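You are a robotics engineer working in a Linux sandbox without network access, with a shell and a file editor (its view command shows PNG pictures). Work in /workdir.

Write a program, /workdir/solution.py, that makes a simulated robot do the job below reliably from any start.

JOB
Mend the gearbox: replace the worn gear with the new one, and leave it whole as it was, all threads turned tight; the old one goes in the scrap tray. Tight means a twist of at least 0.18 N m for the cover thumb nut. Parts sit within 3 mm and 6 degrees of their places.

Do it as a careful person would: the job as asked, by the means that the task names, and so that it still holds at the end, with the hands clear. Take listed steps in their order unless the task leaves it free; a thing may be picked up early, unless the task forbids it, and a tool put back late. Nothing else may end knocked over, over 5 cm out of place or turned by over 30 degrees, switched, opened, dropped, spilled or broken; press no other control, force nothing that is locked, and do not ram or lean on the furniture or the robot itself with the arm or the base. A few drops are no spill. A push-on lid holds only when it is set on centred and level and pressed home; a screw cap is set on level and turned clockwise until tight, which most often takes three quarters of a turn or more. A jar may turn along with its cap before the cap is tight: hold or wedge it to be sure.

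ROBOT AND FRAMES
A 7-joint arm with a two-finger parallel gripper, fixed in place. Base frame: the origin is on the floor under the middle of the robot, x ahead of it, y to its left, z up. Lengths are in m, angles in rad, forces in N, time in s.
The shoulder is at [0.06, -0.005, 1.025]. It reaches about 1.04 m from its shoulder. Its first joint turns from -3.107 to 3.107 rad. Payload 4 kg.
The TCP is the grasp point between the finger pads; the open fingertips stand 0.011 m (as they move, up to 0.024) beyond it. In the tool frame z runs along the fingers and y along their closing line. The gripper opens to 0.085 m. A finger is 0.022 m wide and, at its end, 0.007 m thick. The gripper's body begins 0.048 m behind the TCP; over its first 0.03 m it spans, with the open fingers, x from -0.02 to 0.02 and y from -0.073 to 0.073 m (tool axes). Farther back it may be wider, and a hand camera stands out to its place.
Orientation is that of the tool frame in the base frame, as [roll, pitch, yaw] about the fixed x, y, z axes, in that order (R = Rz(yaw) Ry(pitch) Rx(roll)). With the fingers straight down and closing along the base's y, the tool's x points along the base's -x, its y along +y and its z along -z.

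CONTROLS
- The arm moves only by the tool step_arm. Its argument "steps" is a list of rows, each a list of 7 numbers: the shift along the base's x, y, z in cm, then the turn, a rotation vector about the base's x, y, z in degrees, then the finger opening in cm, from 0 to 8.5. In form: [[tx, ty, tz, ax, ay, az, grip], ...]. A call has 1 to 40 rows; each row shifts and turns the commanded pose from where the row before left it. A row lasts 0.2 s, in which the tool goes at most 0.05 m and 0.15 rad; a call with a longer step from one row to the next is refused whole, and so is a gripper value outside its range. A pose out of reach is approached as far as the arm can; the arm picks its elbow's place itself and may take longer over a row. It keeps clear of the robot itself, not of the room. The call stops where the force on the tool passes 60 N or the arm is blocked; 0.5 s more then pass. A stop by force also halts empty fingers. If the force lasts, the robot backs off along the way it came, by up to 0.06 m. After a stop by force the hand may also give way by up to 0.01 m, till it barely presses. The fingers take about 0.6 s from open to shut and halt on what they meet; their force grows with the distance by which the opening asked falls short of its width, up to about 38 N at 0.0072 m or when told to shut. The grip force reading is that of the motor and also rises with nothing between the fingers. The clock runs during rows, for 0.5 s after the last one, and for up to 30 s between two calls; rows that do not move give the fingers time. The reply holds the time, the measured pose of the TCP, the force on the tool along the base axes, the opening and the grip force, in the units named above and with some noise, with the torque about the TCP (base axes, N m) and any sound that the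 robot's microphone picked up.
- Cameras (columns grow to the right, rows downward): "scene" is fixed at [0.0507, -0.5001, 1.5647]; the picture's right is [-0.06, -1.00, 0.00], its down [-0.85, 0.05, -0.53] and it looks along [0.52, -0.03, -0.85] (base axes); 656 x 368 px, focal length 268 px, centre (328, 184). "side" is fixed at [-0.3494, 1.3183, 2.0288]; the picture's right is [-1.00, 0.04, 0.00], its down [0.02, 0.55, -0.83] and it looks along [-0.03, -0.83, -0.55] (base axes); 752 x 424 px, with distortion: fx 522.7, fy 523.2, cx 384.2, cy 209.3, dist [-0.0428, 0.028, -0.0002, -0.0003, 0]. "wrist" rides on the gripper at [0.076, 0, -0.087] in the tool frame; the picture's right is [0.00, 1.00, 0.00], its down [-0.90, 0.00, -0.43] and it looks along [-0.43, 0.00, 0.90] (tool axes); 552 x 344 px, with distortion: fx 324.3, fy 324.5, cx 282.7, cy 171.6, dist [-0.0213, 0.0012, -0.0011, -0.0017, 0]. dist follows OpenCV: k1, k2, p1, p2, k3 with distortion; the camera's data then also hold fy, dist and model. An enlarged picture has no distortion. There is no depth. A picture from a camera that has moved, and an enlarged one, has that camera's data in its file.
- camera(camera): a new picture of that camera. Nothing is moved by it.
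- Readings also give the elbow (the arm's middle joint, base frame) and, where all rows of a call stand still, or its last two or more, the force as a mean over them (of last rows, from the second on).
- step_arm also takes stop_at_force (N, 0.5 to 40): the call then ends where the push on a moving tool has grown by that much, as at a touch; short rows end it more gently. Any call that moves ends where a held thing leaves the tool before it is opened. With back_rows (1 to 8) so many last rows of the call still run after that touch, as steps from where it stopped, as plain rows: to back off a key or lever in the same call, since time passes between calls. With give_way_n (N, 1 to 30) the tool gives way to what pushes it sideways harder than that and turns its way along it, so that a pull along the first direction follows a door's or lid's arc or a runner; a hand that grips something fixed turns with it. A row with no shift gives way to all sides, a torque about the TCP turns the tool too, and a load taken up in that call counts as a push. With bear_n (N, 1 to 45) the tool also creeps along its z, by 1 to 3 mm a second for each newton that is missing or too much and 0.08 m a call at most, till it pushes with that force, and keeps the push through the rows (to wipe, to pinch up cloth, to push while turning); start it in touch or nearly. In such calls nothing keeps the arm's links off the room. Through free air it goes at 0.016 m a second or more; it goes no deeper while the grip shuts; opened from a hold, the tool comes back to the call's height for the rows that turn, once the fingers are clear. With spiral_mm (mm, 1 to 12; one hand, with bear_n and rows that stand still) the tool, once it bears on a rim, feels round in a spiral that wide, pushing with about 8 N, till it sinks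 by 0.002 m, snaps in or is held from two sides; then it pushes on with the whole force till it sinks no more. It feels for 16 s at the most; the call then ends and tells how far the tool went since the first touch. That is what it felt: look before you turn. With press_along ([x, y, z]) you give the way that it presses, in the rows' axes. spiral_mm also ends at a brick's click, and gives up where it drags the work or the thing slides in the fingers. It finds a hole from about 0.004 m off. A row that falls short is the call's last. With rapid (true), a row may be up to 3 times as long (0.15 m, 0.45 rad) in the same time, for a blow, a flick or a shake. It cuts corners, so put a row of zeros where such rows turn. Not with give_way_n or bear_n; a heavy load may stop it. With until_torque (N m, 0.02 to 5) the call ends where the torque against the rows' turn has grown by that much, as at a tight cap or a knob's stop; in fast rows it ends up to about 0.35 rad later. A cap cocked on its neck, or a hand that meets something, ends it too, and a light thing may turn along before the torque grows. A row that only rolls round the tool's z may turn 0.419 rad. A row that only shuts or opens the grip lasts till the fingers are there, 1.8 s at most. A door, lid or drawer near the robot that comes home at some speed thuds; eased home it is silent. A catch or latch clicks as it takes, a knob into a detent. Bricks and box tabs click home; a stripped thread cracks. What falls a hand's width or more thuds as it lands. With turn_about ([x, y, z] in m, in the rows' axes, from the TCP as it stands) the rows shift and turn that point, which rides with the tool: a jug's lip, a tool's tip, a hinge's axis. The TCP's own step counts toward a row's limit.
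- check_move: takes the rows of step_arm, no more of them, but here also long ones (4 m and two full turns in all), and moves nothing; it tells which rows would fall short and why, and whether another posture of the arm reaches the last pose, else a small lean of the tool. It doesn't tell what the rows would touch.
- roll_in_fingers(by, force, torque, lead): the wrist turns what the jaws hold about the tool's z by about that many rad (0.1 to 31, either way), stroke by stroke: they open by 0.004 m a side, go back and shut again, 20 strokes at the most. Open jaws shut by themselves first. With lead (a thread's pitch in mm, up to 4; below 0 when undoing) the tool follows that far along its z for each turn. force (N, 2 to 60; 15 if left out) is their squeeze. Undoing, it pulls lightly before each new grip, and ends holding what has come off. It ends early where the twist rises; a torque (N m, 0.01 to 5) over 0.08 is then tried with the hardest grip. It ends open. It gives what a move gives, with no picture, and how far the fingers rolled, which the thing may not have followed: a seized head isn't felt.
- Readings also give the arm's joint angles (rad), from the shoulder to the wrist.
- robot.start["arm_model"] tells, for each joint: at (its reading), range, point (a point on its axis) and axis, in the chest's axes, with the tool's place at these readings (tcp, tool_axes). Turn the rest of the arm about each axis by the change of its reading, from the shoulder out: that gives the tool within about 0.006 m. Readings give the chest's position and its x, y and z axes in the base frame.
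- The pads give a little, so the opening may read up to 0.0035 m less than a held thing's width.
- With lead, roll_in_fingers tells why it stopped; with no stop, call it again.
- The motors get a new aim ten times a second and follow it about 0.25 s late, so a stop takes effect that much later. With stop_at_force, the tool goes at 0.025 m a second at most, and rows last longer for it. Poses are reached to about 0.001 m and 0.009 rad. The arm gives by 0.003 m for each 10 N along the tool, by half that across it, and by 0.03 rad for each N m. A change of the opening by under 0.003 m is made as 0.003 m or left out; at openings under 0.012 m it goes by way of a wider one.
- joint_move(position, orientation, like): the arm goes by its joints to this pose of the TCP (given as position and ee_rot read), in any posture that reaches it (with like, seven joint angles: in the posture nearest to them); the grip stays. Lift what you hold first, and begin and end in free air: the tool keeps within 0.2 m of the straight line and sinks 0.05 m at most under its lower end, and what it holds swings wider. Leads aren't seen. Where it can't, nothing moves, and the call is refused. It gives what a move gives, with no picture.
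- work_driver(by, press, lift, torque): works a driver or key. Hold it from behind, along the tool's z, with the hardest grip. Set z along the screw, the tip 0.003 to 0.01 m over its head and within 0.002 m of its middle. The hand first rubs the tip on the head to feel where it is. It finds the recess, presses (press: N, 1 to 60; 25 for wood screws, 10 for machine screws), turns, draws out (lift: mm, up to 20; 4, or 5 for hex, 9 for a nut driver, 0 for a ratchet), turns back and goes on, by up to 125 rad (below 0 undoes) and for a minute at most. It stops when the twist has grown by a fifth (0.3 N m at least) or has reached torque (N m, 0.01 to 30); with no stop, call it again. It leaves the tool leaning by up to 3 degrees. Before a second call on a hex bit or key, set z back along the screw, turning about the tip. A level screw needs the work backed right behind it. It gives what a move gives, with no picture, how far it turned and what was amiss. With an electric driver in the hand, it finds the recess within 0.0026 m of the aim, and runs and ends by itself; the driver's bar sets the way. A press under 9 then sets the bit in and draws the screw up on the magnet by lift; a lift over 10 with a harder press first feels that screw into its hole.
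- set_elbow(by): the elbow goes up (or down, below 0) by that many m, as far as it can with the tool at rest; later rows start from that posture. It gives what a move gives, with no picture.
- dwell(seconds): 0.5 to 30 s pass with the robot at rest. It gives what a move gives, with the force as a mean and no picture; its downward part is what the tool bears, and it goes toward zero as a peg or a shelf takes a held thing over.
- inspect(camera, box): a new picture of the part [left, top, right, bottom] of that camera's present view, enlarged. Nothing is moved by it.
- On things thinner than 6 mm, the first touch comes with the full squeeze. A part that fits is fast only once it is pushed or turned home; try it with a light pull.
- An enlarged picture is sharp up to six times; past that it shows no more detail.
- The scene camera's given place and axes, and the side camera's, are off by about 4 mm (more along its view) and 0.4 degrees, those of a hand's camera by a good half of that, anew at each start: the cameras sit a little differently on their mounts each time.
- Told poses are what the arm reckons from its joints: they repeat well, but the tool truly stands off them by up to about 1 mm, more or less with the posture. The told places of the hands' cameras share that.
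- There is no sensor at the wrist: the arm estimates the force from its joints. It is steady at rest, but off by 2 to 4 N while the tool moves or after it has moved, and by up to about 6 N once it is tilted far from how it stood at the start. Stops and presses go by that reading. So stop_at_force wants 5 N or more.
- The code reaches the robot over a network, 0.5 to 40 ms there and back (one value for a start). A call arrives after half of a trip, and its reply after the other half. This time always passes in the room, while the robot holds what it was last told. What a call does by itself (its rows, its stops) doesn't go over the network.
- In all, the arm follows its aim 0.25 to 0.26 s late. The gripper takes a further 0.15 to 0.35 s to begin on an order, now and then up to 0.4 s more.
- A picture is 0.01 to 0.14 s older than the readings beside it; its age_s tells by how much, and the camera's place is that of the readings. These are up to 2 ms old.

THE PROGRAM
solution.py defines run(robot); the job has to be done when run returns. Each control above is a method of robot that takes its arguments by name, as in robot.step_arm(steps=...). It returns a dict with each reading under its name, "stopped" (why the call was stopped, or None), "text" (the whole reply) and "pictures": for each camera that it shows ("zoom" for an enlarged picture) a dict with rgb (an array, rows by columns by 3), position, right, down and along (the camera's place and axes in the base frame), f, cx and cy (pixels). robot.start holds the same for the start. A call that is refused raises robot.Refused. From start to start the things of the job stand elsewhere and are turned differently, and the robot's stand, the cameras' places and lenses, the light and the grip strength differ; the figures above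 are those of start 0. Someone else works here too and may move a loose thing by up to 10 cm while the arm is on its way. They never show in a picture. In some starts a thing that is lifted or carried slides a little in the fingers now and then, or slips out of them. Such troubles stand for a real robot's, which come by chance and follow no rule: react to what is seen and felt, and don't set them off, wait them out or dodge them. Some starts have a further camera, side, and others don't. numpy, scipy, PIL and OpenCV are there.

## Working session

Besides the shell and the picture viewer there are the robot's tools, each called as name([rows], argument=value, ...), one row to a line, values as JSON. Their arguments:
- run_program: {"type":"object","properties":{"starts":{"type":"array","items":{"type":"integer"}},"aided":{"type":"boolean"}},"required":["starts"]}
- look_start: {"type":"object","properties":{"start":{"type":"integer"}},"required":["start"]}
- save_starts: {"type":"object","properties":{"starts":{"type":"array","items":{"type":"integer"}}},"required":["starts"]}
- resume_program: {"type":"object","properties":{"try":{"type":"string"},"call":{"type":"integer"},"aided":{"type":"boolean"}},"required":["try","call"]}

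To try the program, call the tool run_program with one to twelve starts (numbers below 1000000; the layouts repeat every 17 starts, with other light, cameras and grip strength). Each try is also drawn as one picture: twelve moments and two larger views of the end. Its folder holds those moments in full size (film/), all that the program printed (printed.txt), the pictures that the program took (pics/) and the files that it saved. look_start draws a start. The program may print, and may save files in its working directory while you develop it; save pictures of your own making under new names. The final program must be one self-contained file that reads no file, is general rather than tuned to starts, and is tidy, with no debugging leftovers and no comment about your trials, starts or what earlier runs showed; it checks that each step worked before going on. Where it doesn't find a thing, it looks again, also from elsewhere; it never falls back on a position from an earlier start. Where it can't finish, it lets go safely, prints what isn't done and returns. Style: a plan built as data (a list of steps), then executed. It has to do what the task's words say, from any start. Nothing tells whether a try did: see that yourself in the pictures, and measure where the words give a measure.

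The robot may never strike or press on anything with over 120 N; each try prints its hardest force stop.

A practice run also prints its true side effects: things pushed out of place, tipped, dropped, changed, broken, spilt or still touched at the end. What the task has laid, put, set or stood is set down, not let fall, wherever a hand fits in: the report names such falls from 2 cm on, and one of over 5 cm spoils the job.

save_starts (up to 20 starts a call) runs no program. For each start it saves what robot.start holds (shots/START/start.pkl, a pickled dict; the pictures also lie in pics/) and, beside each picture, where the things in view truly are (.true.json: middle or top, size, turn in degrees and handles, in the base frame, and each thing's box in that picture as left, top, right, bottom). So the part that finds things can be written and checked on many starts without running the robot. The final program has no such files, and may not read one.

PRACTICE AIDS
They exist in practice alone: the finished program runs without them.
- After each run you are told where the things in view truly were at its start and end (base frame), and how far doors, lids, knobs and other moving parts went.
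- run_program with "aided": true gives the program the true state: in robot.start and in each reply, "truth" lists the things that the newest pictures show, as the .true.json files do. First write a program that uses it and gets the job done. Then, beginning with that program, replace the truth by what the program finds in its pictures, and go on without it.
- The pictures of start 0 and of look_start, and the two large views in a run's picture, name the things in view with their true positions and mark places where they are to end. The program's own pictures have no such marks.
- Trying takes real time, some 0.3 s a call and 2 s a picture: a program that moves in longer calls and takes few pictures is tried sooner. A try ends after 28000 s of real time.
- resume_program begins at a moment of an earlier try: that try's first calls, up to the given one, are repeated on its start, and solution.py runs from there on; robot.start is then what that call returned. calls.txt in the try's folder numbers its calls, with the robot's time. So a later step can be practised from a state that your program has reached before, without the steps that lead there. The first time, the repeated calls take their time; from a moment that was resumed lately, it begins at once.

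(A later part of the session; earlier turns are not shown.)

```bash
cd /workdir; cat src/g_plan.py
```

```text
# ---------------------------------------------------------------- choosing grips and places

SPARE = 14                                  # how much wider than a part the fingers come down
MOST_LEAN = 72
REGRIP = 50                                 # the cost of putting a part down on its way
RELIEF_CELL = 2.0
CLEARANCES = ({2: np.inf, 6: 8}, {6: np.inf, 12: 25, 24: 8})    # costs by distance, for the fingers and for the rest
ORIGIN = np.zeros((1, 3))


@dataclass(frozen=True)
class Grip:
    tool: np.ndarray                        # in the part's frame
    width: float
    cost: float = 0.0
    firm: bool = True                       # good for work on the gearbox

    @property
    def opening(self):
        return min(self.width + SPARE, 85)


@dataclass(frozen=True)
class Places:
    """Where a part may be brought: to each of the poses moved to each of the spots, at a cost."""
    kind: str                               # 'seat', 'scrap tray', 'table' or 'way station'
    poses: np.ndarray
    spots: np.ndarray
    costs: np.ndarray
    alike: int = 1                          # so many poses in a row differ only by a round part's turn about its axis


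@lru_cache(None)
def grips_of(part):
    """The ways to hold a part: for a round one from one side only, since any other is as good."""
    grips = []
    for rank, hold in enumerate(part.holds):
        for side, pitch, depth in grid([0] if part.round else [0, 180], np.arange(-180, 180, 7.5), (6, 3.5, 1)):
            tool = (pose(hold.centre, hold.turn) @ spin(side) @ pose(turn=(0, pitch, 0))
                    @ FLIP @ shift(z=depth - fingertip(hold.width)))
            grips.append(Grip(tool, hold.width, 12 * rank + 4 * (6 - depth), rank == 0 and depth > 3))
    return grips


@lru_cache(None)
def hand_points(opening):
    """Points over the fingers, then over the rest of the hand, each followed by the direction that it faces."""
    def faces(boxes, step):
        for low, high in boxes:
            for axis in range(3):
                for sign, end in (-1, low), (1, high):
                    points = grid(*([end[k]] if k == axis else np.linspace(a, b, math.ceil((b - a) / step) + 1)
                                    for k, (a, b) in enumerate(zip(low, high))))
                    yield np.c_[points, np.tile(sign * np.eye(3)[axis], (len(points), 1))]

    boxes = hand_boxes(opening)
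    return np.vstack([*faces(boxes[[0, 1, 3, 4]], 5.6)]), np.vstack([*faces(boxes[[2, 5, 6, 7, 8]], 17)])


class Planner:
    """Chooses how to take a part and where to put it, for a hand that comes from above."""

    def __init__(self, world, part):
        self.world, self.arm, self.part = world, world.arm, part
        size = (round(2 * EXTENT / RELIEF_CELL) + 1,) * 2
        heights = cv2.resize(300 * world.blocked.astype(np.float32), size, interpolation=cv2.INTER_NEAREST)
        for thing in world.standing(part):
            points = apply(thing.pose, thing.skin)
            np.maximum.at(heights, self.cells(points), points[:, 2] - world.table)
        self.relief = {margin: cv2.dilate(heights, cv2.getStructuringElement(cv2.MORPH_ELLIPSE, (margin + 1,) * 2))
                       for margins in CLEARANCES for margin in margins}
        self.bare = cv2.resize(world.bare, size, interpolation=cv2.INTER_NEAREST) & (self.relief[2] < 1)
        self.skin = part.skin[::1 + len(part.skin) // 300]

    def cells(self, points):
        index = (points[..., :2] - self.world.map_middle[:2] + EXTENT) / RELIEF_CELL + 0.5
        index = index.clip(0, 2 * EXTENT / RELIEF_CELL).astype(int)
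        return index[..., 0], index[..., 1]

    # -- what a pose of the hand costs; infinite if it cannot be had

    def crowding(self, tool, spots, opening):
        """How close the hand comes to the table and to other things, when moved to each of the spots."""
        costs = np.zeros(len(spots))
        for points, gap, margins in zip(hand_points(round(opening)), (1, 5), CLEARANCES):
            points = apply(tool, points[points[:, 3:] @ tool[2, :3] < -0.05, :3])
            heights = points[:, 2] + spots[0, 2] - self.world.table - gap
            if heights.min() < 0:
                return np.inf
            cells = self.cells(points + spots[:, None])
            for margin, cost in margins.items():
                costs[(heights < self.relief[margin][cells]).any(1)] += cost
        return costs

    def fouls(self, grip, tools):
        """Whether the hand, as it comes down and shuts, would meet the part itself beside its hold."""
        points = apply(inv(grip.tool), self.skin)
        wide = abs(points[:, 1]) > grip.width / 2 + 2
        under = points - np.arange(0, 41, 8)[:, None, None, None] * tools[:, None, 2, :3]
        fingers_hit = wide & (abs(under[..., 0]) < 12) & (under[..., 2] < fingertip(grip.width) + 1)
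        return (fingers_hit | (abs(under[..., 0]) < 25) & (under[..., 2] < -44)).any((0, 2))

    def strain(self, tools, on_pin):
        """How awkward tool poses are for the arm."""
        twist, bend, span = self.arm.posture(tools)
        lean = angle_between(-tools[..., :3, 2], UP)
        short = self.arm.shortfall(shift(z=self.part.tip if on_pin else 10) @ tools)
        possible = (abs(twist) <= TWIST) & (20 < bend) & (bend < 112) & (span > 330)
        if on_pin:
            possible &= (lean <= (20 if self.part.thread is None else 0.5)) & (short <= self.part.slop)
        return np.where(possible & (on_pin | (short <= 1.5)), 0.6 * lean + 0.03 * abs(twist) + 3 * short, np.inf)

    def efforts(self, grip, places, on_pin=False):
        """The places' costs, with those of the hand that holds the part there."""
        tools = places.poses @ grip.tool
        able = (abs(tools[:, 2, 1]) < 0.35) & (angle_between(-tools[:, :3, 2], UP) < MOST_LEAN) & (grip.firm >= on_pin)
        costs = np.full(places.costs.shape, np.inf)
        if able.any() and costs.size:
            able[able] = ~self.fouls(grip, tools[able])
            moved = np.repeat(tools[able, None], len(places.spots), 1)
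            moved[..., :3, 3] += places.spots
            costs[able] = places.costs[able] + self.strain(moved, on_pin)
        for tool, row in zip(tools, costs):
            if np.isfinite(row).any():
                row[np.isfinite(row)] += self.crowding(tool, places.spots[np.isfinite(row)], grip.opening)
        return costs

    def eased(self, grip, place):
        """A pose from which the part tips into a place by itself, so that the hand need not lean so far."""
        lean = lean_of(place @ grip.tool)
        ease = min(norm(lean) - 25, self.part.settle if tilt_of(place) < 1 else 10)
        if ease <= 0:
            return place
        foot = np.r_[apply(place, self.part.middle)[:2], apply(place, self.part.corners)[:, 2].min()]
        return self.part.resting(pose(turn=-ease * lean / norm(lean)) @ place, foot)

    def arrivals(self, grip, places):
        """The cost of putting the part, so held, in each of the places."""
        if places.kind == 'seat':
            wound_up = self.arm.posture(places.poses @ grip.tool)[0] >= TWIST - 20
            return self.efforts(grip, places, True) + np.where(wound_up | (self.part.thread is None), 0, np.inf)[:, None]
        near = angle_between(-(places.poses @ grip.tool)[:, :3, 2], UP) < MOST_LEAN + max(self.part.settle, 10)
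        poses = [self.eased(grip, place) if worth_it else place for place, worth_it in zip(places.poses, near)]
        return self.efforts(grip, replace(places, poses=shift(z=3) @ poses))

    # -- the options

    def picks(self):
        """The ways to take the part as it lies, cheapest first, as (cost, number in grips_of, grip)."""
        part, up, found = self.part, self.part.pose[2, :3], []
        sides = [0] if not part.round else range(0, 360, 15) if abs(up[2]) > 0.95 else bearing(up) + np.r_[0, 180]
        turns = np.array([spin(side) for side in sides])
        here = Places('', part.pose @ turns, ORIGIN, np.zeros((len(turns), 1)))
        for number, grip in enumerate(grips_of(part)):
            costs = self.efforts(grip, here, self.world.on_pin(part))[:, 0]
            for turn, cost in zip(turns[np.isfinite(costs)], costs[np.isfinite(costs)]):
                swing = abs(self.arm.posture(part.pose @ turn @ grip.tool)[0] - self.arm.twist)
                found.append((cost + grip.cost + 0.03 * swing, number, replace(grip, tool=turn @ grip.tool)))
        return sorted(found, key=first)

    def seats(self):
        yaws = np.arange(0, 360, max(self.part.period, 90) if self.part.period else 15)
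        poses = np.array([self.world.seat_of(self.part) @ spin(yaw) for yaw in yaws])
        return Places('seat', poses, ORIGIN, 25.0 * (yaws[:, None] > 0) * (self.part.thread is None))

    def scrap(self):
        floor = apply(self.world.things['scrap tray'].pose, TRAY_FLOOR * UP)
        poses = [self.part.resting(spin(yaw) @ pose(turn=rest), floor)
                 for rest in self.part.steady_rests for yaw in range(0, 360, 15)]
        return Places('scrap tray', np.array(poses), ORIGIN, np.zeros((len(poses), 1)))

    def parking(self, kind, rest=UPRIGHT):
        """Bare spots beside the churn where the part, in a rest, has room around it."""
        part, churn, bare = self.part, self.world.churn.pose, self.bare.copy()
        for other, place in self.world.kept_for.items():
            if kind == 'table' and other is not part and self.world.seated(other):
                cv2.fillConvexPoly(bare, cv2.convexHull(np.c_[self.cells(apply(place, other.corners))[::-1]]), 0)
        room = RELIEF_CELL * cv2.distanceTransform(bare, cv2.DIST_L2, 5)
        across = np.arange(-390, 391, 15 if kind == 'table' else 39)
        spots = churn[:3, 3] + grid(across, across, [0.0])
        spots = spots[room[self.cells(spots)] > 15]
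        flips = (0, 180) if part.round and rest not in (UPRIGHT, ON_HEAD) else (0,)
        poses = np.array([part.resting(spin(yaw_of(churn) + yaw) @ pose(turn=rest) @ spin(flip), np.zeros(3))
                          for yaw in range(0, 360, 15 if kind == 'table' else 30) for flip in flips])
        gaps = np.array([room[self.cells(spots[:, None] + apply(place, self.skin[::2]))].min(1) for place in poses])
        offsets = spots - churn[:3, 3]
        costs = (0.12 * abs(np.linalg.norm(offsets, axis=1) - 170) + 0.7 * np.maximum(36 - gaps, 0)
                 + 0.08 * abs(offsets @ heading(bearing(churn[:3, 3] - self.arm.shoulder))))
        costs[gaps < 8] = np.inf
        return Places(kind, poses, spots, costs, len(poses) if part.round and len(flips) == 1 else len(flips))

    def places(self, goal):
        return self.seats() if goal == 'seat' else self.scrap() if goal == 'scrap tray' else self.parking(goal)

    def routes(self, goal):
        """Ways to the goal on which the part is put down and taken anew, perhaps more than once.

        Gives for each of grips_of the cost from there on, and the way stations with the same.
        """
        grips, goals = grips_of(self.part), self.places(goal)
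        stations = [self.parking('way station', rest) for rest in self.part.steady_rests]
        if goal == 'table':
            goals = stations[0]
        direct = np.array([self.arrivals(grip, goals).min(initial=np.inf) for grip in grips])
        ins = [np.array([self.arrivals(grip, station) for grip in grips]) for station in stations]
        outs = [np.array([self.efforts(grip, station) + grip.cost for grip in grips]) for station in stations]
        onward, rests = direct, []
        for _ in range(3):
            rests = [(out + onward[:, None, None]).min(0) + REGRIP for out in outs]
            rests = [rest.reshape(-1, station.alike, len(station.spots)).min(1).repeat(station.alike, 0)
                     for rest, station in zip(rests, stations)]
            onward = np.min([direct, *((way + rest).min((1, 2), initial=np.inf) for way, rest in zip(ins, rests))], 0)
        return onward, [replace(station, costs=station.costs + rest) for station, rest in zip(stations, rests)]

    # -- the choice

    def grip_for(self, goal):
        """The grip with which the part gets to its goal, or else nearer to that."""
        picks, places, options = self.picks(), self.places(goal), []
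        for cost, _, grip in picks:
            if options and (len(options) > (20 if goal == 'seat' else 2)):
                break
            more = self.arrivals(grip, places).min(initial=np.inf)
            if more < np.inf:
                options.append((cost + more, grip))
        if picks and not options:
            onward = self.routes(goal)[0]
            options = [(cost + onward[number], grip) for cost, number, grip in picks if onward[number] < np.inf]
        if not options:
            raise Trouble('there is no way to take it')
        return min(options, key=first)[1]

    def best_place(self, grip, options):
        """The cheapest place among several sets of them, with its kind; None if there is none."""
        found = []
        for places in options:
            costs = self.arrivals(grip, places)
            for k in np.argsort(costs, axis=None)[:min(60, np.isfinite(costs).sum())]:
                turn, spot = np.unravel_index(k, costs.shape)
                place = pose(places.spots[spot]) @ places.poses[turn]
                swing = abs(self.arm.posture(place @ grip.tool)[0] - self.arm.twist)
                found.append((costs[turn, spot] + 0.05 * swing, place, places.kind))
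        return min(found, key=first)[1:] if found else None

    def keep_room(self):
        """Keep a spot on the table free for the part."""
        usual = min(grips_of(self.part), key=lambda grip: grip.cost + norm(lean_of(grip.tool)))
        found = self.best_place(usual, [self.parking('table')])
        if found:
            self.world.kept_for[self.part] = found[0]

    def place_for(self, goal):
        """For the held part: the pose in which to let go of it next, the pose that it takes then, and the kind of place."""
        grip = Grip(inv(self.world.in_hand), self.arm.opening + 1)
        found = self.best_place(grip, [self.places(goal)]) or self.best_place(grip, self.routes(goal)[1])
        if not found:
            raise Trouble('there is no place to put it')
        place, kind = found
        return place if kind == 'seat' else self.eased(grip, place), place, kind
```

```bash
cd /workdir; cat src/h_job.py; cat dev/hooks.py dev/build.sh
```

```text
# ---------------------------------------------------------------- doing the job

LOOK = 45                                   # how far over a grip the hand stands to look at a part
TRIES = 9


class Mechanic:
    """The steps of the job. Each looks before it moves, and again to see that it has worked."""

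    def __init__(self, robot):
        self.arm = Arm(robot)
        self.world = World(robot, self.arm)
        self.last_seen = {}

    # -- getting about

    def travel(self, target):
        """Go over everything to a pose; over the churn, stay above its tallest part."""
        arm, world = self.arm, self.world
        points = np.vstack([grid(*box.T) for box in hand_boxes(round(arm.opening))])
        if world.held:
            points = np.vstack([points, apply(world.in_hand, world.held.corners)])
        hang = max(-(points @ tool[2, :3]).min() for tool in (arm.aim, target, arm.facing(target[:3, 3])))
        cruise = max(apply(thing.pose, thing.corners)[:, 2].max() for thing in world.standing()) + 14 + hang
        for tool in arm.aim, target:
            arm.to(shift(z=max(cruise - tool[2, 3], 0)) @ tool).wait(1)
        if not world.over_churn(target[:3, 3]):
            arm.to(shift(z=min(40, arm.aim[2, 3] - target[2, 3])) @ target, 130).to(target, 50)
        arm.arrive()

    def overlook(self, point, height=None):
        """Look straight down on a point of the table from high above."""
        height = max(point[2] + 300, height or 0)
        self.arm.rise(max(height - self.arm.aim[2, 3], 0))
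        self.arm.to(self.arm.facing(np.r_[point[:2], height], lean=20)).arrive()
        return self.world.look()

    def around_churn(self):
        """Points from over which the whole table shows."""
        churn = self.world.churn.pose[:3, 3]
        outward = heading(bearing(churn - self.arm.shoulder))
        across = np.cross(UP, outward)
        return [churn + side * across - back * outward for side, back in ((0, 30), (200, 60), (-200, 60), (0, 170))]

    # -- finding things

    def locate_churn(self):
        arm, world = self.arm, self.world
        start = arm.aim[:3, 3]

        def hints():
            if world.bare is not None:
                yield world.churn.pose[:3, 3]
            for turn in 0, 40, -40, 80, -80:
                if turn:
                    point = arm.shoulder + 500 * heading(bearing(start - arm.shoulder) + turn)
                    yield world.find_lid(self.overlook(np.r_[point[:2], start[2] - 300]))
                for camera in 'scene', 'side':
                    if camera in world.lenses:
                        yield world.find_lid(world.look(camera=camera))

        if not any(foot is not None and world.find_churn(self.overlook(foot, start[2])) for foot in hints()):
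            raise Trouble('the churn is not to be seen')

    def follow_churn(self):
        if not self.world.fit_churn([self.world.look()]):
            self.locate_churn()
            raise Trouble('the churn has moved')

    def find(self, thing):
        """Search for a thing where it was last seen, then all over the table."""
        world = self.world
        points = self.around_churn()
        if thing in self.last_seen:
            points.insert(0, np.r_[self.last_seen[thing][:2], world.table])
        for point in points + [point + 70 * heading(45) for point in points]:
            view = self.overlook(point)
            if world.over_churn(point + 200 * UP) and not world.fit_churn([view]):
                self.locate_churn()
            elif world.search(view, thing):
                return
        raise Trouble(f'the {thing.name} is not to be found')

    def lose(self, thing):
        if thing.pose is not None:
            self.last_seen[thing] = apply(thing.pose, thing.middle)
        thing.pose = None

    def survey(self):
        """Find the churn, how the hand camera truly sits, the trays, the new gear and the bare table."""
        arm, world = self.arm, self.world
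        self.locate_churn()
        views = []
        for twist in 0, -90, 90:
            arm.to(arm.facing(apply(world.churn.pose, 248 * UP), twist))
            arm.grip = 40
            arm.arrive()
            views.append(world.look())
        world.calibrate(views, world.look(apply(arm.tool, corners_of(pad_faces(arm.opening)))))
        world.find_crank(views)
        arm.grip, views = 85, []
        wanted = [world.things[name] for name in ('scrap tray', 'spares tray', 'new gear')]
        for point in self.around_churn()[:3]:
            views.append(self.overlook(point))
            world.map_table(views)
            for thing in wanted:
                if thing.pose is None and len(views) > 1:
                    world.search(views[-1], thing)
        for thing in wanted[::2]:
            if thing.pose is None:
                self.find(thing)
        world.square_up(wanted[2], wanted[1])
        Planner(world, world.things['cover']).keep_room()

    # -- taking a part

    def grasp(self, part, goal):
        arm, world = self.arm, self.world
        for _ in range(3):
            if part.pose is None:
                self.find(part)
            grip, expected = Planner(world, part).grip_for(goal), part.pose
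            arm.grip = grip.opening
            self.travel(shift(z=LOOK) @ expected @ grip.tool)
            if world.on_churn(part):
                self.follow_churn()
            if not world.see(part) and not world.search(world.look(), part):
                self.lose(part)
            elif is_near(expected @ grip.tool, part.pose @ grip.tool):
                break
        else:
            raise Trouble('it does not stay where it is seen')
        target = part.pose @ grip.tool
        arm.to(shift(z=LOOK - 5) @ target, 25).to(target, 25).go(stop_at_force=8)
        if arm.tool[2, 3] > target[2, 3] + 2.5:
            raise Trouble('the fingers met something')
        arm.jaws(0).go()
        if abs(arm.opening - grip.width) > 4:
            raise Trouble('the fingers missed it')
        world.held, world.in_hand = part, pose((inv(arm.tool) @ target)[:3, 3] * (1, 0, 1)) @ inv(grip.tool)

    def lift(self, height, most=12):
        if self.arm.rise(height, 25).go(stop_at_force=most):
            raise Trouble('it does not come free')
        self.check_grip()

    def check_grip(self):
        if self.arm.opening < min(hold.width for hold in self.world.held.holds) - 5:
            raise Trouble('it has slipped out of the fingers')

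    def take(self, part, goal):
        self.grasp(part, goal)
        if not self.world.on_pin(part):
            return self.lift(10)
        if part.thread is not None:
            self.unscrew(part)
        self.lift(part.tip + 4, 40 if part.name == 'cap' else 12)

    # -- nuts

    def turn_nut(self, nut, angle):
        """Turn the held nut along its thread, counter-clockwise if positive."""
        rise = PITCH * angle / 360
        self.arm.circle(nut.pose[:3, 3], angle, rise).go()
        self.check_grip()
        nut.pose, nut.thread = shift(z=rise) @ nut.pose, nut.thread - angle

    def regrip(self, nut, twist):
        """Let go of the nut, swing the hand round to a twist and take it again."""
        arm, hold = self.arm, nut.holds[0]
        point = apply(nut.pose, hold.centre) + (fingertip(hold.width) - 6) * UP
        arm.jaws(hold.width + 7).to(arm.facing(point + 8 * UP, arm.twist)).circle(point, twist - arm.twist)
        arm.rise(-8, 25).wait(1).jaws(0)
        self.world.in_hand = inv(arm.aim) @ nut.pose

    def unscrew(self, nut):
        nut.thread = max(nut.thread, 300)
        self.turn_nut(nut, TWIST - self.arm.twist)
        while nut.thread > -130:
            self.regrip(nut, -TWIST)
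            self.turn_nut(nut, min(2 * TWIST, nut.thread + 135))
        nut.thread = 0

    def screw_on(self, nut):
        """Turn the nut down until it stops and the fingers, at their hardest, ride up on its flats."""
        arm = self.arm
        nut.thread = 0
        self.turn_nut(nut, -TWIST - arm.twist)
        while nut.thread < THREAD + 500:
            self.regrip(nut, TWIST)
            self.turn_nut(nut, -np.clip(THREAD - 150 - nut.thread, 0, 2 * TWIST))
            narrowest = arm.opening
            while arm.twist > 14 - TWIST:
                self.turn_nut(nut, -15)
                narrowest = min(narrowest, arm.opening)
                if arm.opening > narrowest + 0.7:
                    nut.thread = THREAD
                    return
        raise Trouble('it does not get tight')

    # -- putting a part down

    def carry(self, part, goal):
        """Bring the held part over the next place on its way to the goal; gives that pose and its kind."""
        world = self.world
        for _ in range(4):
            place, kind = Planner(world, part).place_for(goal)
            expected = place @ inv(world.in_hand)
            self.travel(shift(z=part.tip + 12 if kind == 'seat' else 28) @ expected)
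            self.check_grip()
            carrier = world.things['scrap tray'] if kind == 'scrap tray' else world.churn
            before = carrier.pose
            if kind == 'seat':
                self.follow_churn()
            elif kind == 'scrap tray' and not world.see(carrier, 12):
                self.lose(carrier)
                self.find(carrier)
            if not world.see_held():
                raise Trouble('it is not to be seen in the fingers')
            place = carrier.pose @ inv(before) @ place
            if is_near(expected, place @ inv(world.in_hand), 1 if kind == 'seat' and part.thread is not None else 8):
                return place, kind
        raise Trouble('it does not hold still in the fingers')

    def insert(self, part, seat):
        """Lower the held part onto its pin, feeling for the hole and for the gaps between teeth."""
        arm, world = self.arm, self.world
        target = seat @ inv(world.in_hand)
        arm.to(shift(z=max(arm.aim[2, 3] - target[2, 3] - 5, part.tip + 5)) @ target, 25).go(stop_at_force=10)
        height = arm.lower(target, part.mouth + 3)
        for turn in 7.5, -15, 22.5, -30, 0:
            if height < part.bite + 2.2:
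                return
            if not turn or part.thread is not None:
                break
            if 0 < part.period < 360 and height < 11:
                arm.rise(2, 25).circle(seat[:3, 3], turn).go()
                height = arm.lower(shift(z=target[2, 3] - arm.aim[2, 3]) @ arm.aim, height + 2)
            elif abs(turn) < 20:
                arm.wait(2).go(bear_n=8, spiral_mm=3, press_along=[0, 0, -1])
                height = arm.tool[2, 3] - target[2, 3]
        raise Trouble('it does not go down on its pin')

    def turn_home(self, part):
        """Turn the held part on its pin until it points as it did at first."""
        arm, home = self.arm, self.world.home(part)
        off = wrap(yaw_of(arm.tool @ self.world.in_hand) - yaw_of(home), max(part.period, 90))
        if abs(off) > 1.5:
            arm.rise(0.5).circle(home[:3, 3], -off).go()

    def press_cap(self):
        arm = self.arm
        for force in 26, 34, 45:
            arm.wait(8).go(bear_n=force)
            snapped = 'snap' in arm.heard
            arm.rise(GIVE * force, 25).go()
            if snapped:
                return
        raise Trouble('it does not snap on')

    def release(self, part, place):
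        """Let go of the part, and look whether it stays in its place."""
        arm, world = self.arm, self.world
        world.held, part.pose = None, place
        arm.jaws(arm.opening + 8).rise(10, 50).rise(LOOK - 10, 100).arrive()
        if world.on_churn(part):
            self.follow_churn()
        if not world.see(part):
            raise Trouble('it is not where it was put')

    def put(self, part, goal):
        """Put the held part down at the goal, or on the way there. Gives the kind of the place."""
        arm, world = self.arm, self.world
        place, kind = self.carry(part, goal)
        if kind != 'seat':
            height = arm.lower(place @ inv(world.in_hand), 5)
            if height > 6:
                world.avoid(place[:3, 3], part.radius + 30)
                raise Trouble('something lies in its way')
            self.release(part, place)
            return kind if kind != 'table' or tilt_of(part.pose) < 10 else 'on its side'
        self.insert(part, place)
        if part.thread is not None:
            part.pose = shift(z=part.bite) @ place
            self.screw_on(part)
        elif part.name == 'cap':
            self.press_cap()
        elif part.period and part.name != 'cover':
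            self.turn_home(part)
        self.release(part, upright(world.home(part)[:3, 3], yaw_of(arm.tool @ world.in_hand)))
        if not world.seated(part):
            raise Trouble('it does not sit in its place')
        if part.name in ('cover', 'collar'):
            world.see_pinion()
        return kind

    def back_off(self, part):
        """After trouble: lift the part clear if it is still held and comes freely, or else let go of it."""
        arm, world = self.arm, self.world
        if world.held:
            with suppress(Trouble):
                self.check_grip()
                return self.lift(part.tip + 8)
            world.held, part.pose = None, arm.tool @ world.in_hand
        self.lose(part)
        arm.jaws(max(arm.opening + 8, arm.grip)).rise(LOOK, 50).go()

    def bring(self, name, goal):
        """Bring a part to its goal ('table', 'scrap tray' or 'seat'), from wherever it is or gets to."""
        part, setbacks = self.world.things[name], 0
        for _ in range(TRIES):
            try:
                if not self.world.held:
                    setbacks = 0
                    self.take(part, goal)
                if self.put(part, goal if setbacks < 2 else 'table') == goal:
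                    return
            except Trouble as trouble:
                print(f'{part.name}: {trouble}')
                setbacks += 1
                self.back_off(part)
        raise Trouble(f'the {part.name} did not get there in {TRIES} tries')

    # -- the end

    def true_up(self):
        """Turn the crank back to where it pointed, should it have swung aside."""
        world, crank = self.world, self.world.crank
        for _ in range(3):
            if not world.see(crank):
                raise Trouble('the crank is not to be seen')
            if abs(yaw_of(inv(world.home(crank)) @ crank.pose)) < 2.5:
                return
            self.grasp(crank, 'seat')
            self.turn_home(crank)
            self.release(crank, world.home(crank) @ SAGS[0])
        raise Trouble('the crank does not point as it did')

    def check(self):
        """Look whether all that shows of the gearbox is in its place and the worn gear is in the scrap tray."""
        arm, world = self.arm, self.world
        arm.grip = 85
        self.travel(arm.facing(apply(world.churn.pose, 260 * UP)))
        self.follow_churn()
        parts = [world.things[name] for name in ('cover', 'left nut', 'front nut', 'crank', 'cap')]
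        amiss = [part.name for part in parts if not (world.see(part) and world.seated(part))]
        if amiss:
            raise Trouble(f'not in place: {", ".join(amiss)}')

    def retire(self):
        """Set down or let go of whatever is held, and take the hand away."""
        arm, world = self.arm, self.world
        if world.held:
            with suppress(Trouble):
                self.put(world.held, 'table')
        with suppress(Trouble):
            if world.held:
                arm.lower(shift(z=world.table - arm.aim[2, 3]) @ arm.aim, 5)
            arm.jaws(arm.opening + 8).rise(max(world.table + 330 - arm.aim[2, 3], 0), 100).go()


def is_near(a, b, angle=8.0):
    return norm(a[:3, 3] - b[:3, 3]) < 8 and norm(lean_of(a) - lean_of(b)) < angle and norm(turn_of(inv(a) @ b)) < 15


# ---------------------------------------------------------------- the plan

PLAN = [
    ('look the work over', Mechanic.survey),
    ('pull off the cap', Mechanic.bring, 'cap', 'table'),
    ('lift off the crank', Mechanic.bring, 'crank', 'table'),
    ('lift off the collar', Mechanic.bring, 'collar', 'table'),
    ('unscrew the front thumb nut', Mechanic.bring, 'front nut', 'table'),
    ('unscrew the left thumb nut', Mechanic.bring, 'left nut', 'table'),
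    ('lift off the cover', Mechanic.bring, 'cover', 'table'),
    ('take out the pinion', Mechanic.bring, 'pinion', 'table'),
    ('take out the green gear', Mechanic.bring, 'green gear', 'table'),
    ('lay the worn gear in the scrap tray', Mechanic.bring, 'worn gear', 'scrap tray'),
    ('fit the new gear', Mechanic.bring, 'new gear', 'seat'),
    ('fit the green gear', Mechanic.bring, 'green gear', 'seat'),
    ('fit the pinion', Mechanic.bring, 'pinion', 'seat'),
    ('fit the cover', Mechanic.bring, 'cover', 'seat'),
    ('screw the left thumb nut tight', Mechanic.bring, 'left nut', 'seat'),
    ('screw the front thumb nut tight', Mechanic.bring, 'front nut', 'seat'),
    ('fit the collar', Mechanic.bring, 'collar', 'seat'),
    ('fit the crank', Mechanic.bring, 'crank', 'seat'),
    ('press on the cap', Mechanic.bring, 'cap', 'seat'),
    ('true up the crank', Mechanic.true_up),
    ('check the gearbox', Mechanic.check),
]


def run(robot):
    mechanic = Mechanic(robot)
    for number, (words, action, *arguments) in enumerate(PLAN):
        try:
            action(mechanic, *arguments)
        except Trouble as trouble:
            print(f'Stopped: {trouble}. Not done: {"; ".join(step[0] for step in PLAN[number:])}.')
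            break
        print(f'Done: {words}')
    mechanic.retire()


# ================= DEV HOOKS =================
import pickle as _pk, time as _time, traceback as _tb
np.set_printoptions(suppress=True, precision=1, linewidth=200)
_T = []
_S = {'clock': 0, 'n': 0, 'm': None, 'truth': None, 'pic': 0}
def _say(*a): _T.append(f"{_S['n']:4d} {_S['clock']:6.1f} " + ' '.join(str(x) for x in a))
def _loc(p): return apply(inv(_S['m'].world.churn.pose), p) if _S['m'] else p
def _desc(T):
    o = inv(_S['m'].world.churn.pose) @ T
    return f'{o[:3, 3]} yaw {yaw_of(o):.1f} tilt {tilt_of(o):.1f}'
class _Tap:
    def __init__(s, robot): s.robot, s.start, s.Refused, s.log = robot, robot.start, robot.Refused, []
    def __getattr__(s, name):
        def call(**kw):
            try: r = getattr(s.robot, name)(**kw)
            except s.Refused as e:
                _say('REFUSED', name, e, kw); s.log.append((name, kw, str(e))); raise
            _S['n'] += 1; _S['clock'] = r.get('clock', _S['clock'])
            slim = dict(r); slim['pictures'] = {c: {k: v for k, v in p.items() if k != 'rgb'} for c, p in (r.get('pictures') or {}).items()}
            s.log.append((name, kw, slim))
            if 'truth' in r: _S['truth'] = r['truth']
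            if name == 'step_arm':
                err = (np.array(r['position'])*1000 - _S['m'].arm.aim[:3, 3]) if _S['m'] else 0
                _say('   step', len(kw['steps']), {k: v for k, v in kw.items() if k != 'steps'} or '', _loc(np.array(r['position'])*1000), 'err', err, 'F', r['contact_force'], 'T', r['wrist_torque'][2], 'o', round(r['opening']*1000, 1), 'q7', round(math.degrees(r['joint angles'][-1])), (r['stopped'] or '')[:90], *[v for k, v in r.items() if 'sound' in k or 'hear' in k])
            return r
        return call
_NAMES = {'cap': 'cap', 'crank': 'red churn', 'collar': 'collar', 'cover': 'gear cover', 'pinion': 'pinion', 'green gear': 'green', 'worn gear': 'worn', 'new gear': 'new gear', 'left thumb nut': 'nut', 'front thumb nut': 'nut', 'churn': 'cream churn', 'scrap tray': 'scrap'}
def _vs(thing, T):
    t = _S['truth']
    if t is None or T is None or thing.name not in _NAMES: return ''
    t = t['things'] if isinstance(t, dict) else t
    mid = apply(T, thing.middle)
    c = [(np.array(x.get('centre', x.get('top')))*1000, x) for x in t if _NAMES[thing.name] in x['name']]
    if not c: return ''
    p, x = min(c, key=lambda q: norm(q[0] - mid))
    return f"| est-true {(mid - p) @ _S['m'].world.churn.pose[:3, :3]} dyaw {wrap(yaw_of(T) - x['yaw'], thing.period or 1):.1f} true tilt {x.get('tilt')}"
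def _wrap(cls, name, after=None, before=False):
    old = getattr(cls, name)
    def new(self, *a, **k):
        names = [x.name if isinstance(x, Thing) else x for x in a if isinstance(x, (Thing, str, int, float))]
        if before: _say(name, *names)
        t0 = _time.process_time()
        try: r = old(self, *a, **k)
        except Trouble as e:
            if before: _say(name, 'TROUBLE', e)
            raise
        if after: _say(' ', name, *names, after(self, r, *a), f'({_time.process_time() - t0:.1f}s)')
        return r
    setattr(cls, name, new)
_M = []
_fit = fit
def fit(*a, **k):
    r = _fit(*a, **k); _M.append(round(r[1], 2)); return r
def _ms():
    out = _M[-8:]; _M.clear(); return out
_wrap(World, 'see', lambda w, r, t, *a: f'{r} {_ms()} {_desc(t.pose)} {_vs(t, t.pose)}')
_wrap(World, 'identify', lambda w, r, t, p: f'{r} {_ms()} like {_L[-1]} {_desc(t.pose if r else p)} {_vs(t, t.pose if r else p)}')
_L = []
_likeness = likeness
def likeness(*a):
    r = _likeness(*a); _L.append(round(r, 2)); return r
_wrap(World, 'search', lambda w, r, v, t: f'{r} {_ms()}')
_wrap(World, 'see_held', lambda w, r: f'{r} {_ms()} {w.held.name} in hand {w.in_hand[:3, 3]} lean {lean_of(inv(w.in_hand))} {_vs(w.held, w.arm.tool @ w.in_hand)}')
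_wrap(World, 'see_pinion', lambda w, r: f'{_ms()} {_desc(w.pinion.pose)} {_vs(w.pinion, w.pinion.pose)}')
_wrap(World, 'fit_churn', lambda w, r, *a: f'{r} {_ms()} {w.churn.pose[:3, 3]} yaw {yaw_of(w.churn.pose):.2f} {_vs(w.churn, w.churn.pose)}')
_wrap(World, 'calibrate', lambda w, r, *a: f'{w.mount[:3, 3]} {w.churn.pose[:3, 3]} {_vs(w.churn, w.churn.pose)}')
_wrap(World, 'find_crank', lambda w, r, *a: f'{max(_M)} {_ms() and ""} {_desc(w.crank.pose)}')
_wrap(Planner, 'grip_for', lambda p, r, *a: f'{r.tool[:3, 3]} lean {lean_of(r.tool)} width {r.width}')
_wrap(Planner, 'place_for', lambda p, r, *a: f'{r[1]} {_desc(r[0])}')
_wrap(Arm, 'lower', lambda a, r, *x: f'height {r:.1f}')
for _n in 'bring grasp lift unscrew screw_on insert turn_home press_cap release back_off find true_up check locate_churn'.split(): _wrap(Mechanic, _n, before=True)
PLAN[:] = [(st[0], getattr(Mechanic, st[1].__name__) if st[1].__name__ != 'bring' else Mechanic.bring, *st[2:]) for st in PLAN]
_init = Mechanic.__init__
def _new_init(self, robot): _init(self, robot); _S['m'] = self
Mechanic.__init__ = _new_init
_run = run
def run(robot):
    tap = _Tap(robot)
    try: _run(tap)
    except Exception: print(_tb.format_exc()[-1500:])
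    finally:
        open('trace.txt', 'w').write('\n'.join(_T) + '\n')
        start = dict(robot.start)
        _pk.dump((start, tap.log), open('log.pkl', 'wb'))
#!/bin/bash
# build.sh [extra files...] : concatenates src and extras into solution.py
cd /workdir; cat src/*.py "$@" > solution.py; python -m py_compile solution.py && wc -l solution.py; rm -rf __pycache__
```

```bash
cd /workdir; cat dev/replay.py dev/t_park.py; sed -n 1,200p dev/t_drop.py; grep -n "identify\|search" runs/021_start2/trace.txt | head -12 | cut -c1-230
```

```text
"""replay(run, upto, code): runs the code of that run against its logged replies, stops before call `upto`; gives (G, mechanic, nextview fn)"""
import sys, glob, pickle, types, os, io, contextlib
sys.path.insert(0, '/workdir/dev')
from lib import *
class Stop(BaseException): pass
def load_log(run):
    start, log = pickle.load(open(f'/workdir/runs/{run}/log.pkl', 'rb'))
    pics = iter(sorted(glob.glob(f'/workdir/runs/{run}/pics/*_zoom.png'), key=lambda p: int(os.path.basename(p).split('_')[0])))
    log = [l for l in log if not isinstance(l[2], str)]
    for name, kw, r in log:
        if name == 'inspect': r['pictures']['zoom']['file'] = next(pics)
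    return start, log
def with_rgb(r):
    r = dict(r)
    r['pictures'] = {c: dict(p, rgb=cv2.imread(p['file'])[..., ::-1].copy()) for c, p in r['pictures'].items()}
    return r
class Robot:
    class Refused(Exception): pass
    def __init__(s, run, upto): s.start, s.log = load_log(run); s.n, s.upto = 0, upto
    def __getattr__(s, name):
        def call(**kw):
            if s.n >= s.upto or s.n >= len(s.log): raise Stop()
            nm, _, r = s.log[s.n]; s.n += 1
            assert nm == name, (s.n, nm, name)
            return with_rgb(r)
        return call
def replay(run, upto):
    m = types.ModuleType('sol'); sys.modules['sol'] = m; G = m.__dict__
    src = open(f'/workdir/runs/{run.split("_")[0]}_solution.py').read()
    exec(compile(src, 'sol', 'exec'), G)
    rb = Robot(run, upto); os.chdir('/tmp')
    try:
        with contextlib.redirect_stdout(io.StringIO()): G['run'](rb)
    except Stop: pass
    os.chdir('/workdir'); rb.upto = 10**9
    return G, G['_S']['m'], rb
"""plans all parking on the real maps, without moving"""
import sys; sys.path.insert(0,'/workdir/dev')
from replay import *
SRC = sorted(f[:-3] for f in os.listdir('/workdir/src') if f.endswith('.py'))
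N=load_src(*SRC); globals().update({k:v for k,v in N.items() if k not in('run','replay')})
def world(run):
    f=f'/workdir/runs/{run}/survey.pkl'
    if not os.path.exists(f):
        start,log=load_log(run); n=[i for i,l in enumerate(log) if l[1].get('stop_at_force')][0]
        G,m,rb=replay(run,n); w=m.world
        pickle.dump((rb.start,{k:t.pose for k,t in w.things.items()},w.map_middle,w.top,w.bare,w.blocked),open(f,'wb'))
    start,poses,*maps=pickle.load(open(f,'rb'))
    class Rb: pass
    rb=Rb(); rb.start=start; arm=Arm(rb); w=World(rb,arm); arm.twist=0
    for k,p in poses.items(): w.things[k].pose=p
    w.map_middle,w.top,w.bare,w.blocked=maps
    Planner(w,w.things['cover']).keep_room()
    return w,arm
def hop(w,arm,part,goal):
    grip=Planner(w,part).grip_for(goal); t0=part.pose@grip.tool
    arm.tool=t0; arm.twist=arm.posture(t0)[0]; arm.opening=grip.width; w.held,w.in_hand=part,inv(grip.tool)
    try: let,place,kind=Planner(w,part).place_for(goal)
    finally: w.held=None
    part.pose=place; t1=let@grip.tool; arm.twist=arm.posture(t1)[0]
    return kind, f'{norm(lean_of(t0)):.0f}/{norm(lean_of(t1)):.0f}'+(f'c{grip.cost:.0f}' if grip.cost else '')
if __name__=='__main__':
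  ims=[]
  for run in sys.argv[1:]:
    w,arm=world(run); out=[]; t0=time.time()
    try:
      for _,fn,*a in PLAN:
        if not a: continue
        for _ in range(3):
            kind,l=hop(w,arm,w.things[a[0]],a[1])
            if kind!=a[1] or l!='0/0': out.append(f"{a[0]}{'' if kind==a[1] else '!!'+kind}:{l}")
            if kind==a[1]: break
        if a[0]=='worn gear':
            P=Planner(w,w.things['new gear']); size=P.bare.shape
            im=np.zeros(size+(3,),np.uint8); im[...,1]=80*cv2.resize(w.bare,size,interpolation=0); im[...,2]=(P.relief[2]>1)*200; im[...,0]=np.clip(P.relief[2]*4,0,255)
            ims.append(cv2.warpAffine(im,cv2.getRotationMatrix2D((280,280),45,1),size)[160:400])
    except Trouble as e: out.append(f'TROUBLE {a[0]} {e}')
    print(run,*out,f'{time.time()-t0:.0f}s',flush=True)
  while len(ims)%3: ims.append(ims[0]*0)
  cv2.imwrite(os.environ.get('OUT','/tmp/a.png'),np.vstack([np.hstack(ims[i:i+3]) for i in range(0,len(ims),3)]))
"""kinematic planning from random dropped poses on real maps"""
import sys; sys.path.insert(0,'/workdir/dev')
from replay import *
SRC = sorted(f[:-3] for f in os.listdir('/workdir/src') if f.endswith('.py'))
N=load_src(*SRC); globals().update({k:v for k,v in N.items() if k not in('run','replay')})
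import collections
rng=np.random.default_rng(int(os.environ.get('SEED',0))); stats=collections.defaultdict(list)
def hop(w,arm,part,goal):
    grip=Planner(w,part).grip_for(goal); t0=part.pose@grip.tool
    arm.tool=t0; arm.twist=arm.posture(t0)[0]; arm.opening=grip.width; w.held,w.in_hand=part,inv(grip.tool)
    try: place,kind=Planner(w,part).place_for(goal)
    finally: w.held=None
    part.pose=place; t1=place@grip.tool; arm.twist=arm.posture(t1)[0]
    return kind, f'{norm(lean_of(t0)):.0f}/{norm(lean_of(t1)):.0f}'
def world(run):
    start,poses,*maps=pickle.load(open(f'/workdir/runs/{run}/survey.pkl','rb'))
    class Rb: pass
    rb=Rb(); rb.start=start; arm=Arm(rb); w=World(rb,arm); arm.twist=0
    for k,p in poses.items(): w.things[k].pose=p
    w.map_middle,w.top,w.bare,w.blocked=maps
    Planner(w,w.things['cover']).keep_room()
    return w,arm
if __name__=='__main__':
  for run in sys.argv[1:]:
    w,arm=world(run)
    for _,fn,*a in PLAN:
        if not a: continue
        part=w.things[a[0]]; before=part.pose; hop(w,arm,part,a[1]); after=part.pose
        for rest in (UPRIGHT,*part.rests):
            P=Planner(w,part)
            for _ in range(200):
                spot=before[:3,3]+rng.uniform()*(after[:3,3]-before[:3,3])+rng.normal(0,35,3); spot[2]=w.table
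                place=part.resting(spin(rng.uniform(0,360))@pose(turn=rest),spot)
                pts=apply(place,part.skin)
                if (P.relief_without[2][P.cells(pts)]<1).all() and w.top[w.cell_of(spot)]: break
            else: continue
            part.pose=place; way=[]; t0=time.time()
            try:
                for _ in range(4):
                    kind,l=hop(w,arm,part,a[1]); way.append(kind+l)
                    if kind==a[1]: break
                else: way.append('FAIL loop')
            except Trouble as e: way.append('FAIL'+(' nogrip' if not Planner(w,part).grips() else ' noplace'))
            ok='FAIL' not in way[-1]
            stats[part.name,rest].append(ok)
            if not ok: print(run,a,rest,apply(inv(w.churn.pose),spot)[:2].round(),way,f'{time.time()-t0:.0f}s')
            part.pose=after
  for k,v in stats.items(): print(k,f'{sum(v)}/{len(v)}',end='; ')
11:  15   26.4   identify scrap tray False [0.85, 0.51, 0.48, 0.74, 0.82] like 0.41 [-261.6  -70.9    0.9] yaw 166.8 tilt 1.3 | est-true [-590.2   14.1    5.5] dyaw -9.1 true tilt None (0.2s)
12:  16   26.4   identify scrap tray True [0.58, 0.53] like 0.74 [-305. -188.    1.] yaw 166.6 tilt 0.0 | est-true [-633.6 -102.9    5.5] dyaw -9.3 true tilt None (0.3s)
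13:  16   26.4   search scrap tray True [] (1.5s)
14:  17   26.4   identify spares tray True [0.86, 0.7, 0.46, 0.8, 0.82] like 0.8 [-261.2  -69.4   -0.2] yaw 166.9 tilt 0.0  (0.2s)
15:  17   26.4   search spares tray True [] (0.9s)
16:  18   26.4   identify new gear True [0.49, 0.29, 0.44, 0.91, 0.94, 0.29, 0.49, 0.57] like 0.99 [-263.9  -79.3    4. ] yaw 141.1 tilt 0.0 | est-true [ 2.1 -1.5  0.5] dyaw -0.1 true tilt 0 (0.9s)
17:  18   26.4   search new gear True [] (1.6s)
```

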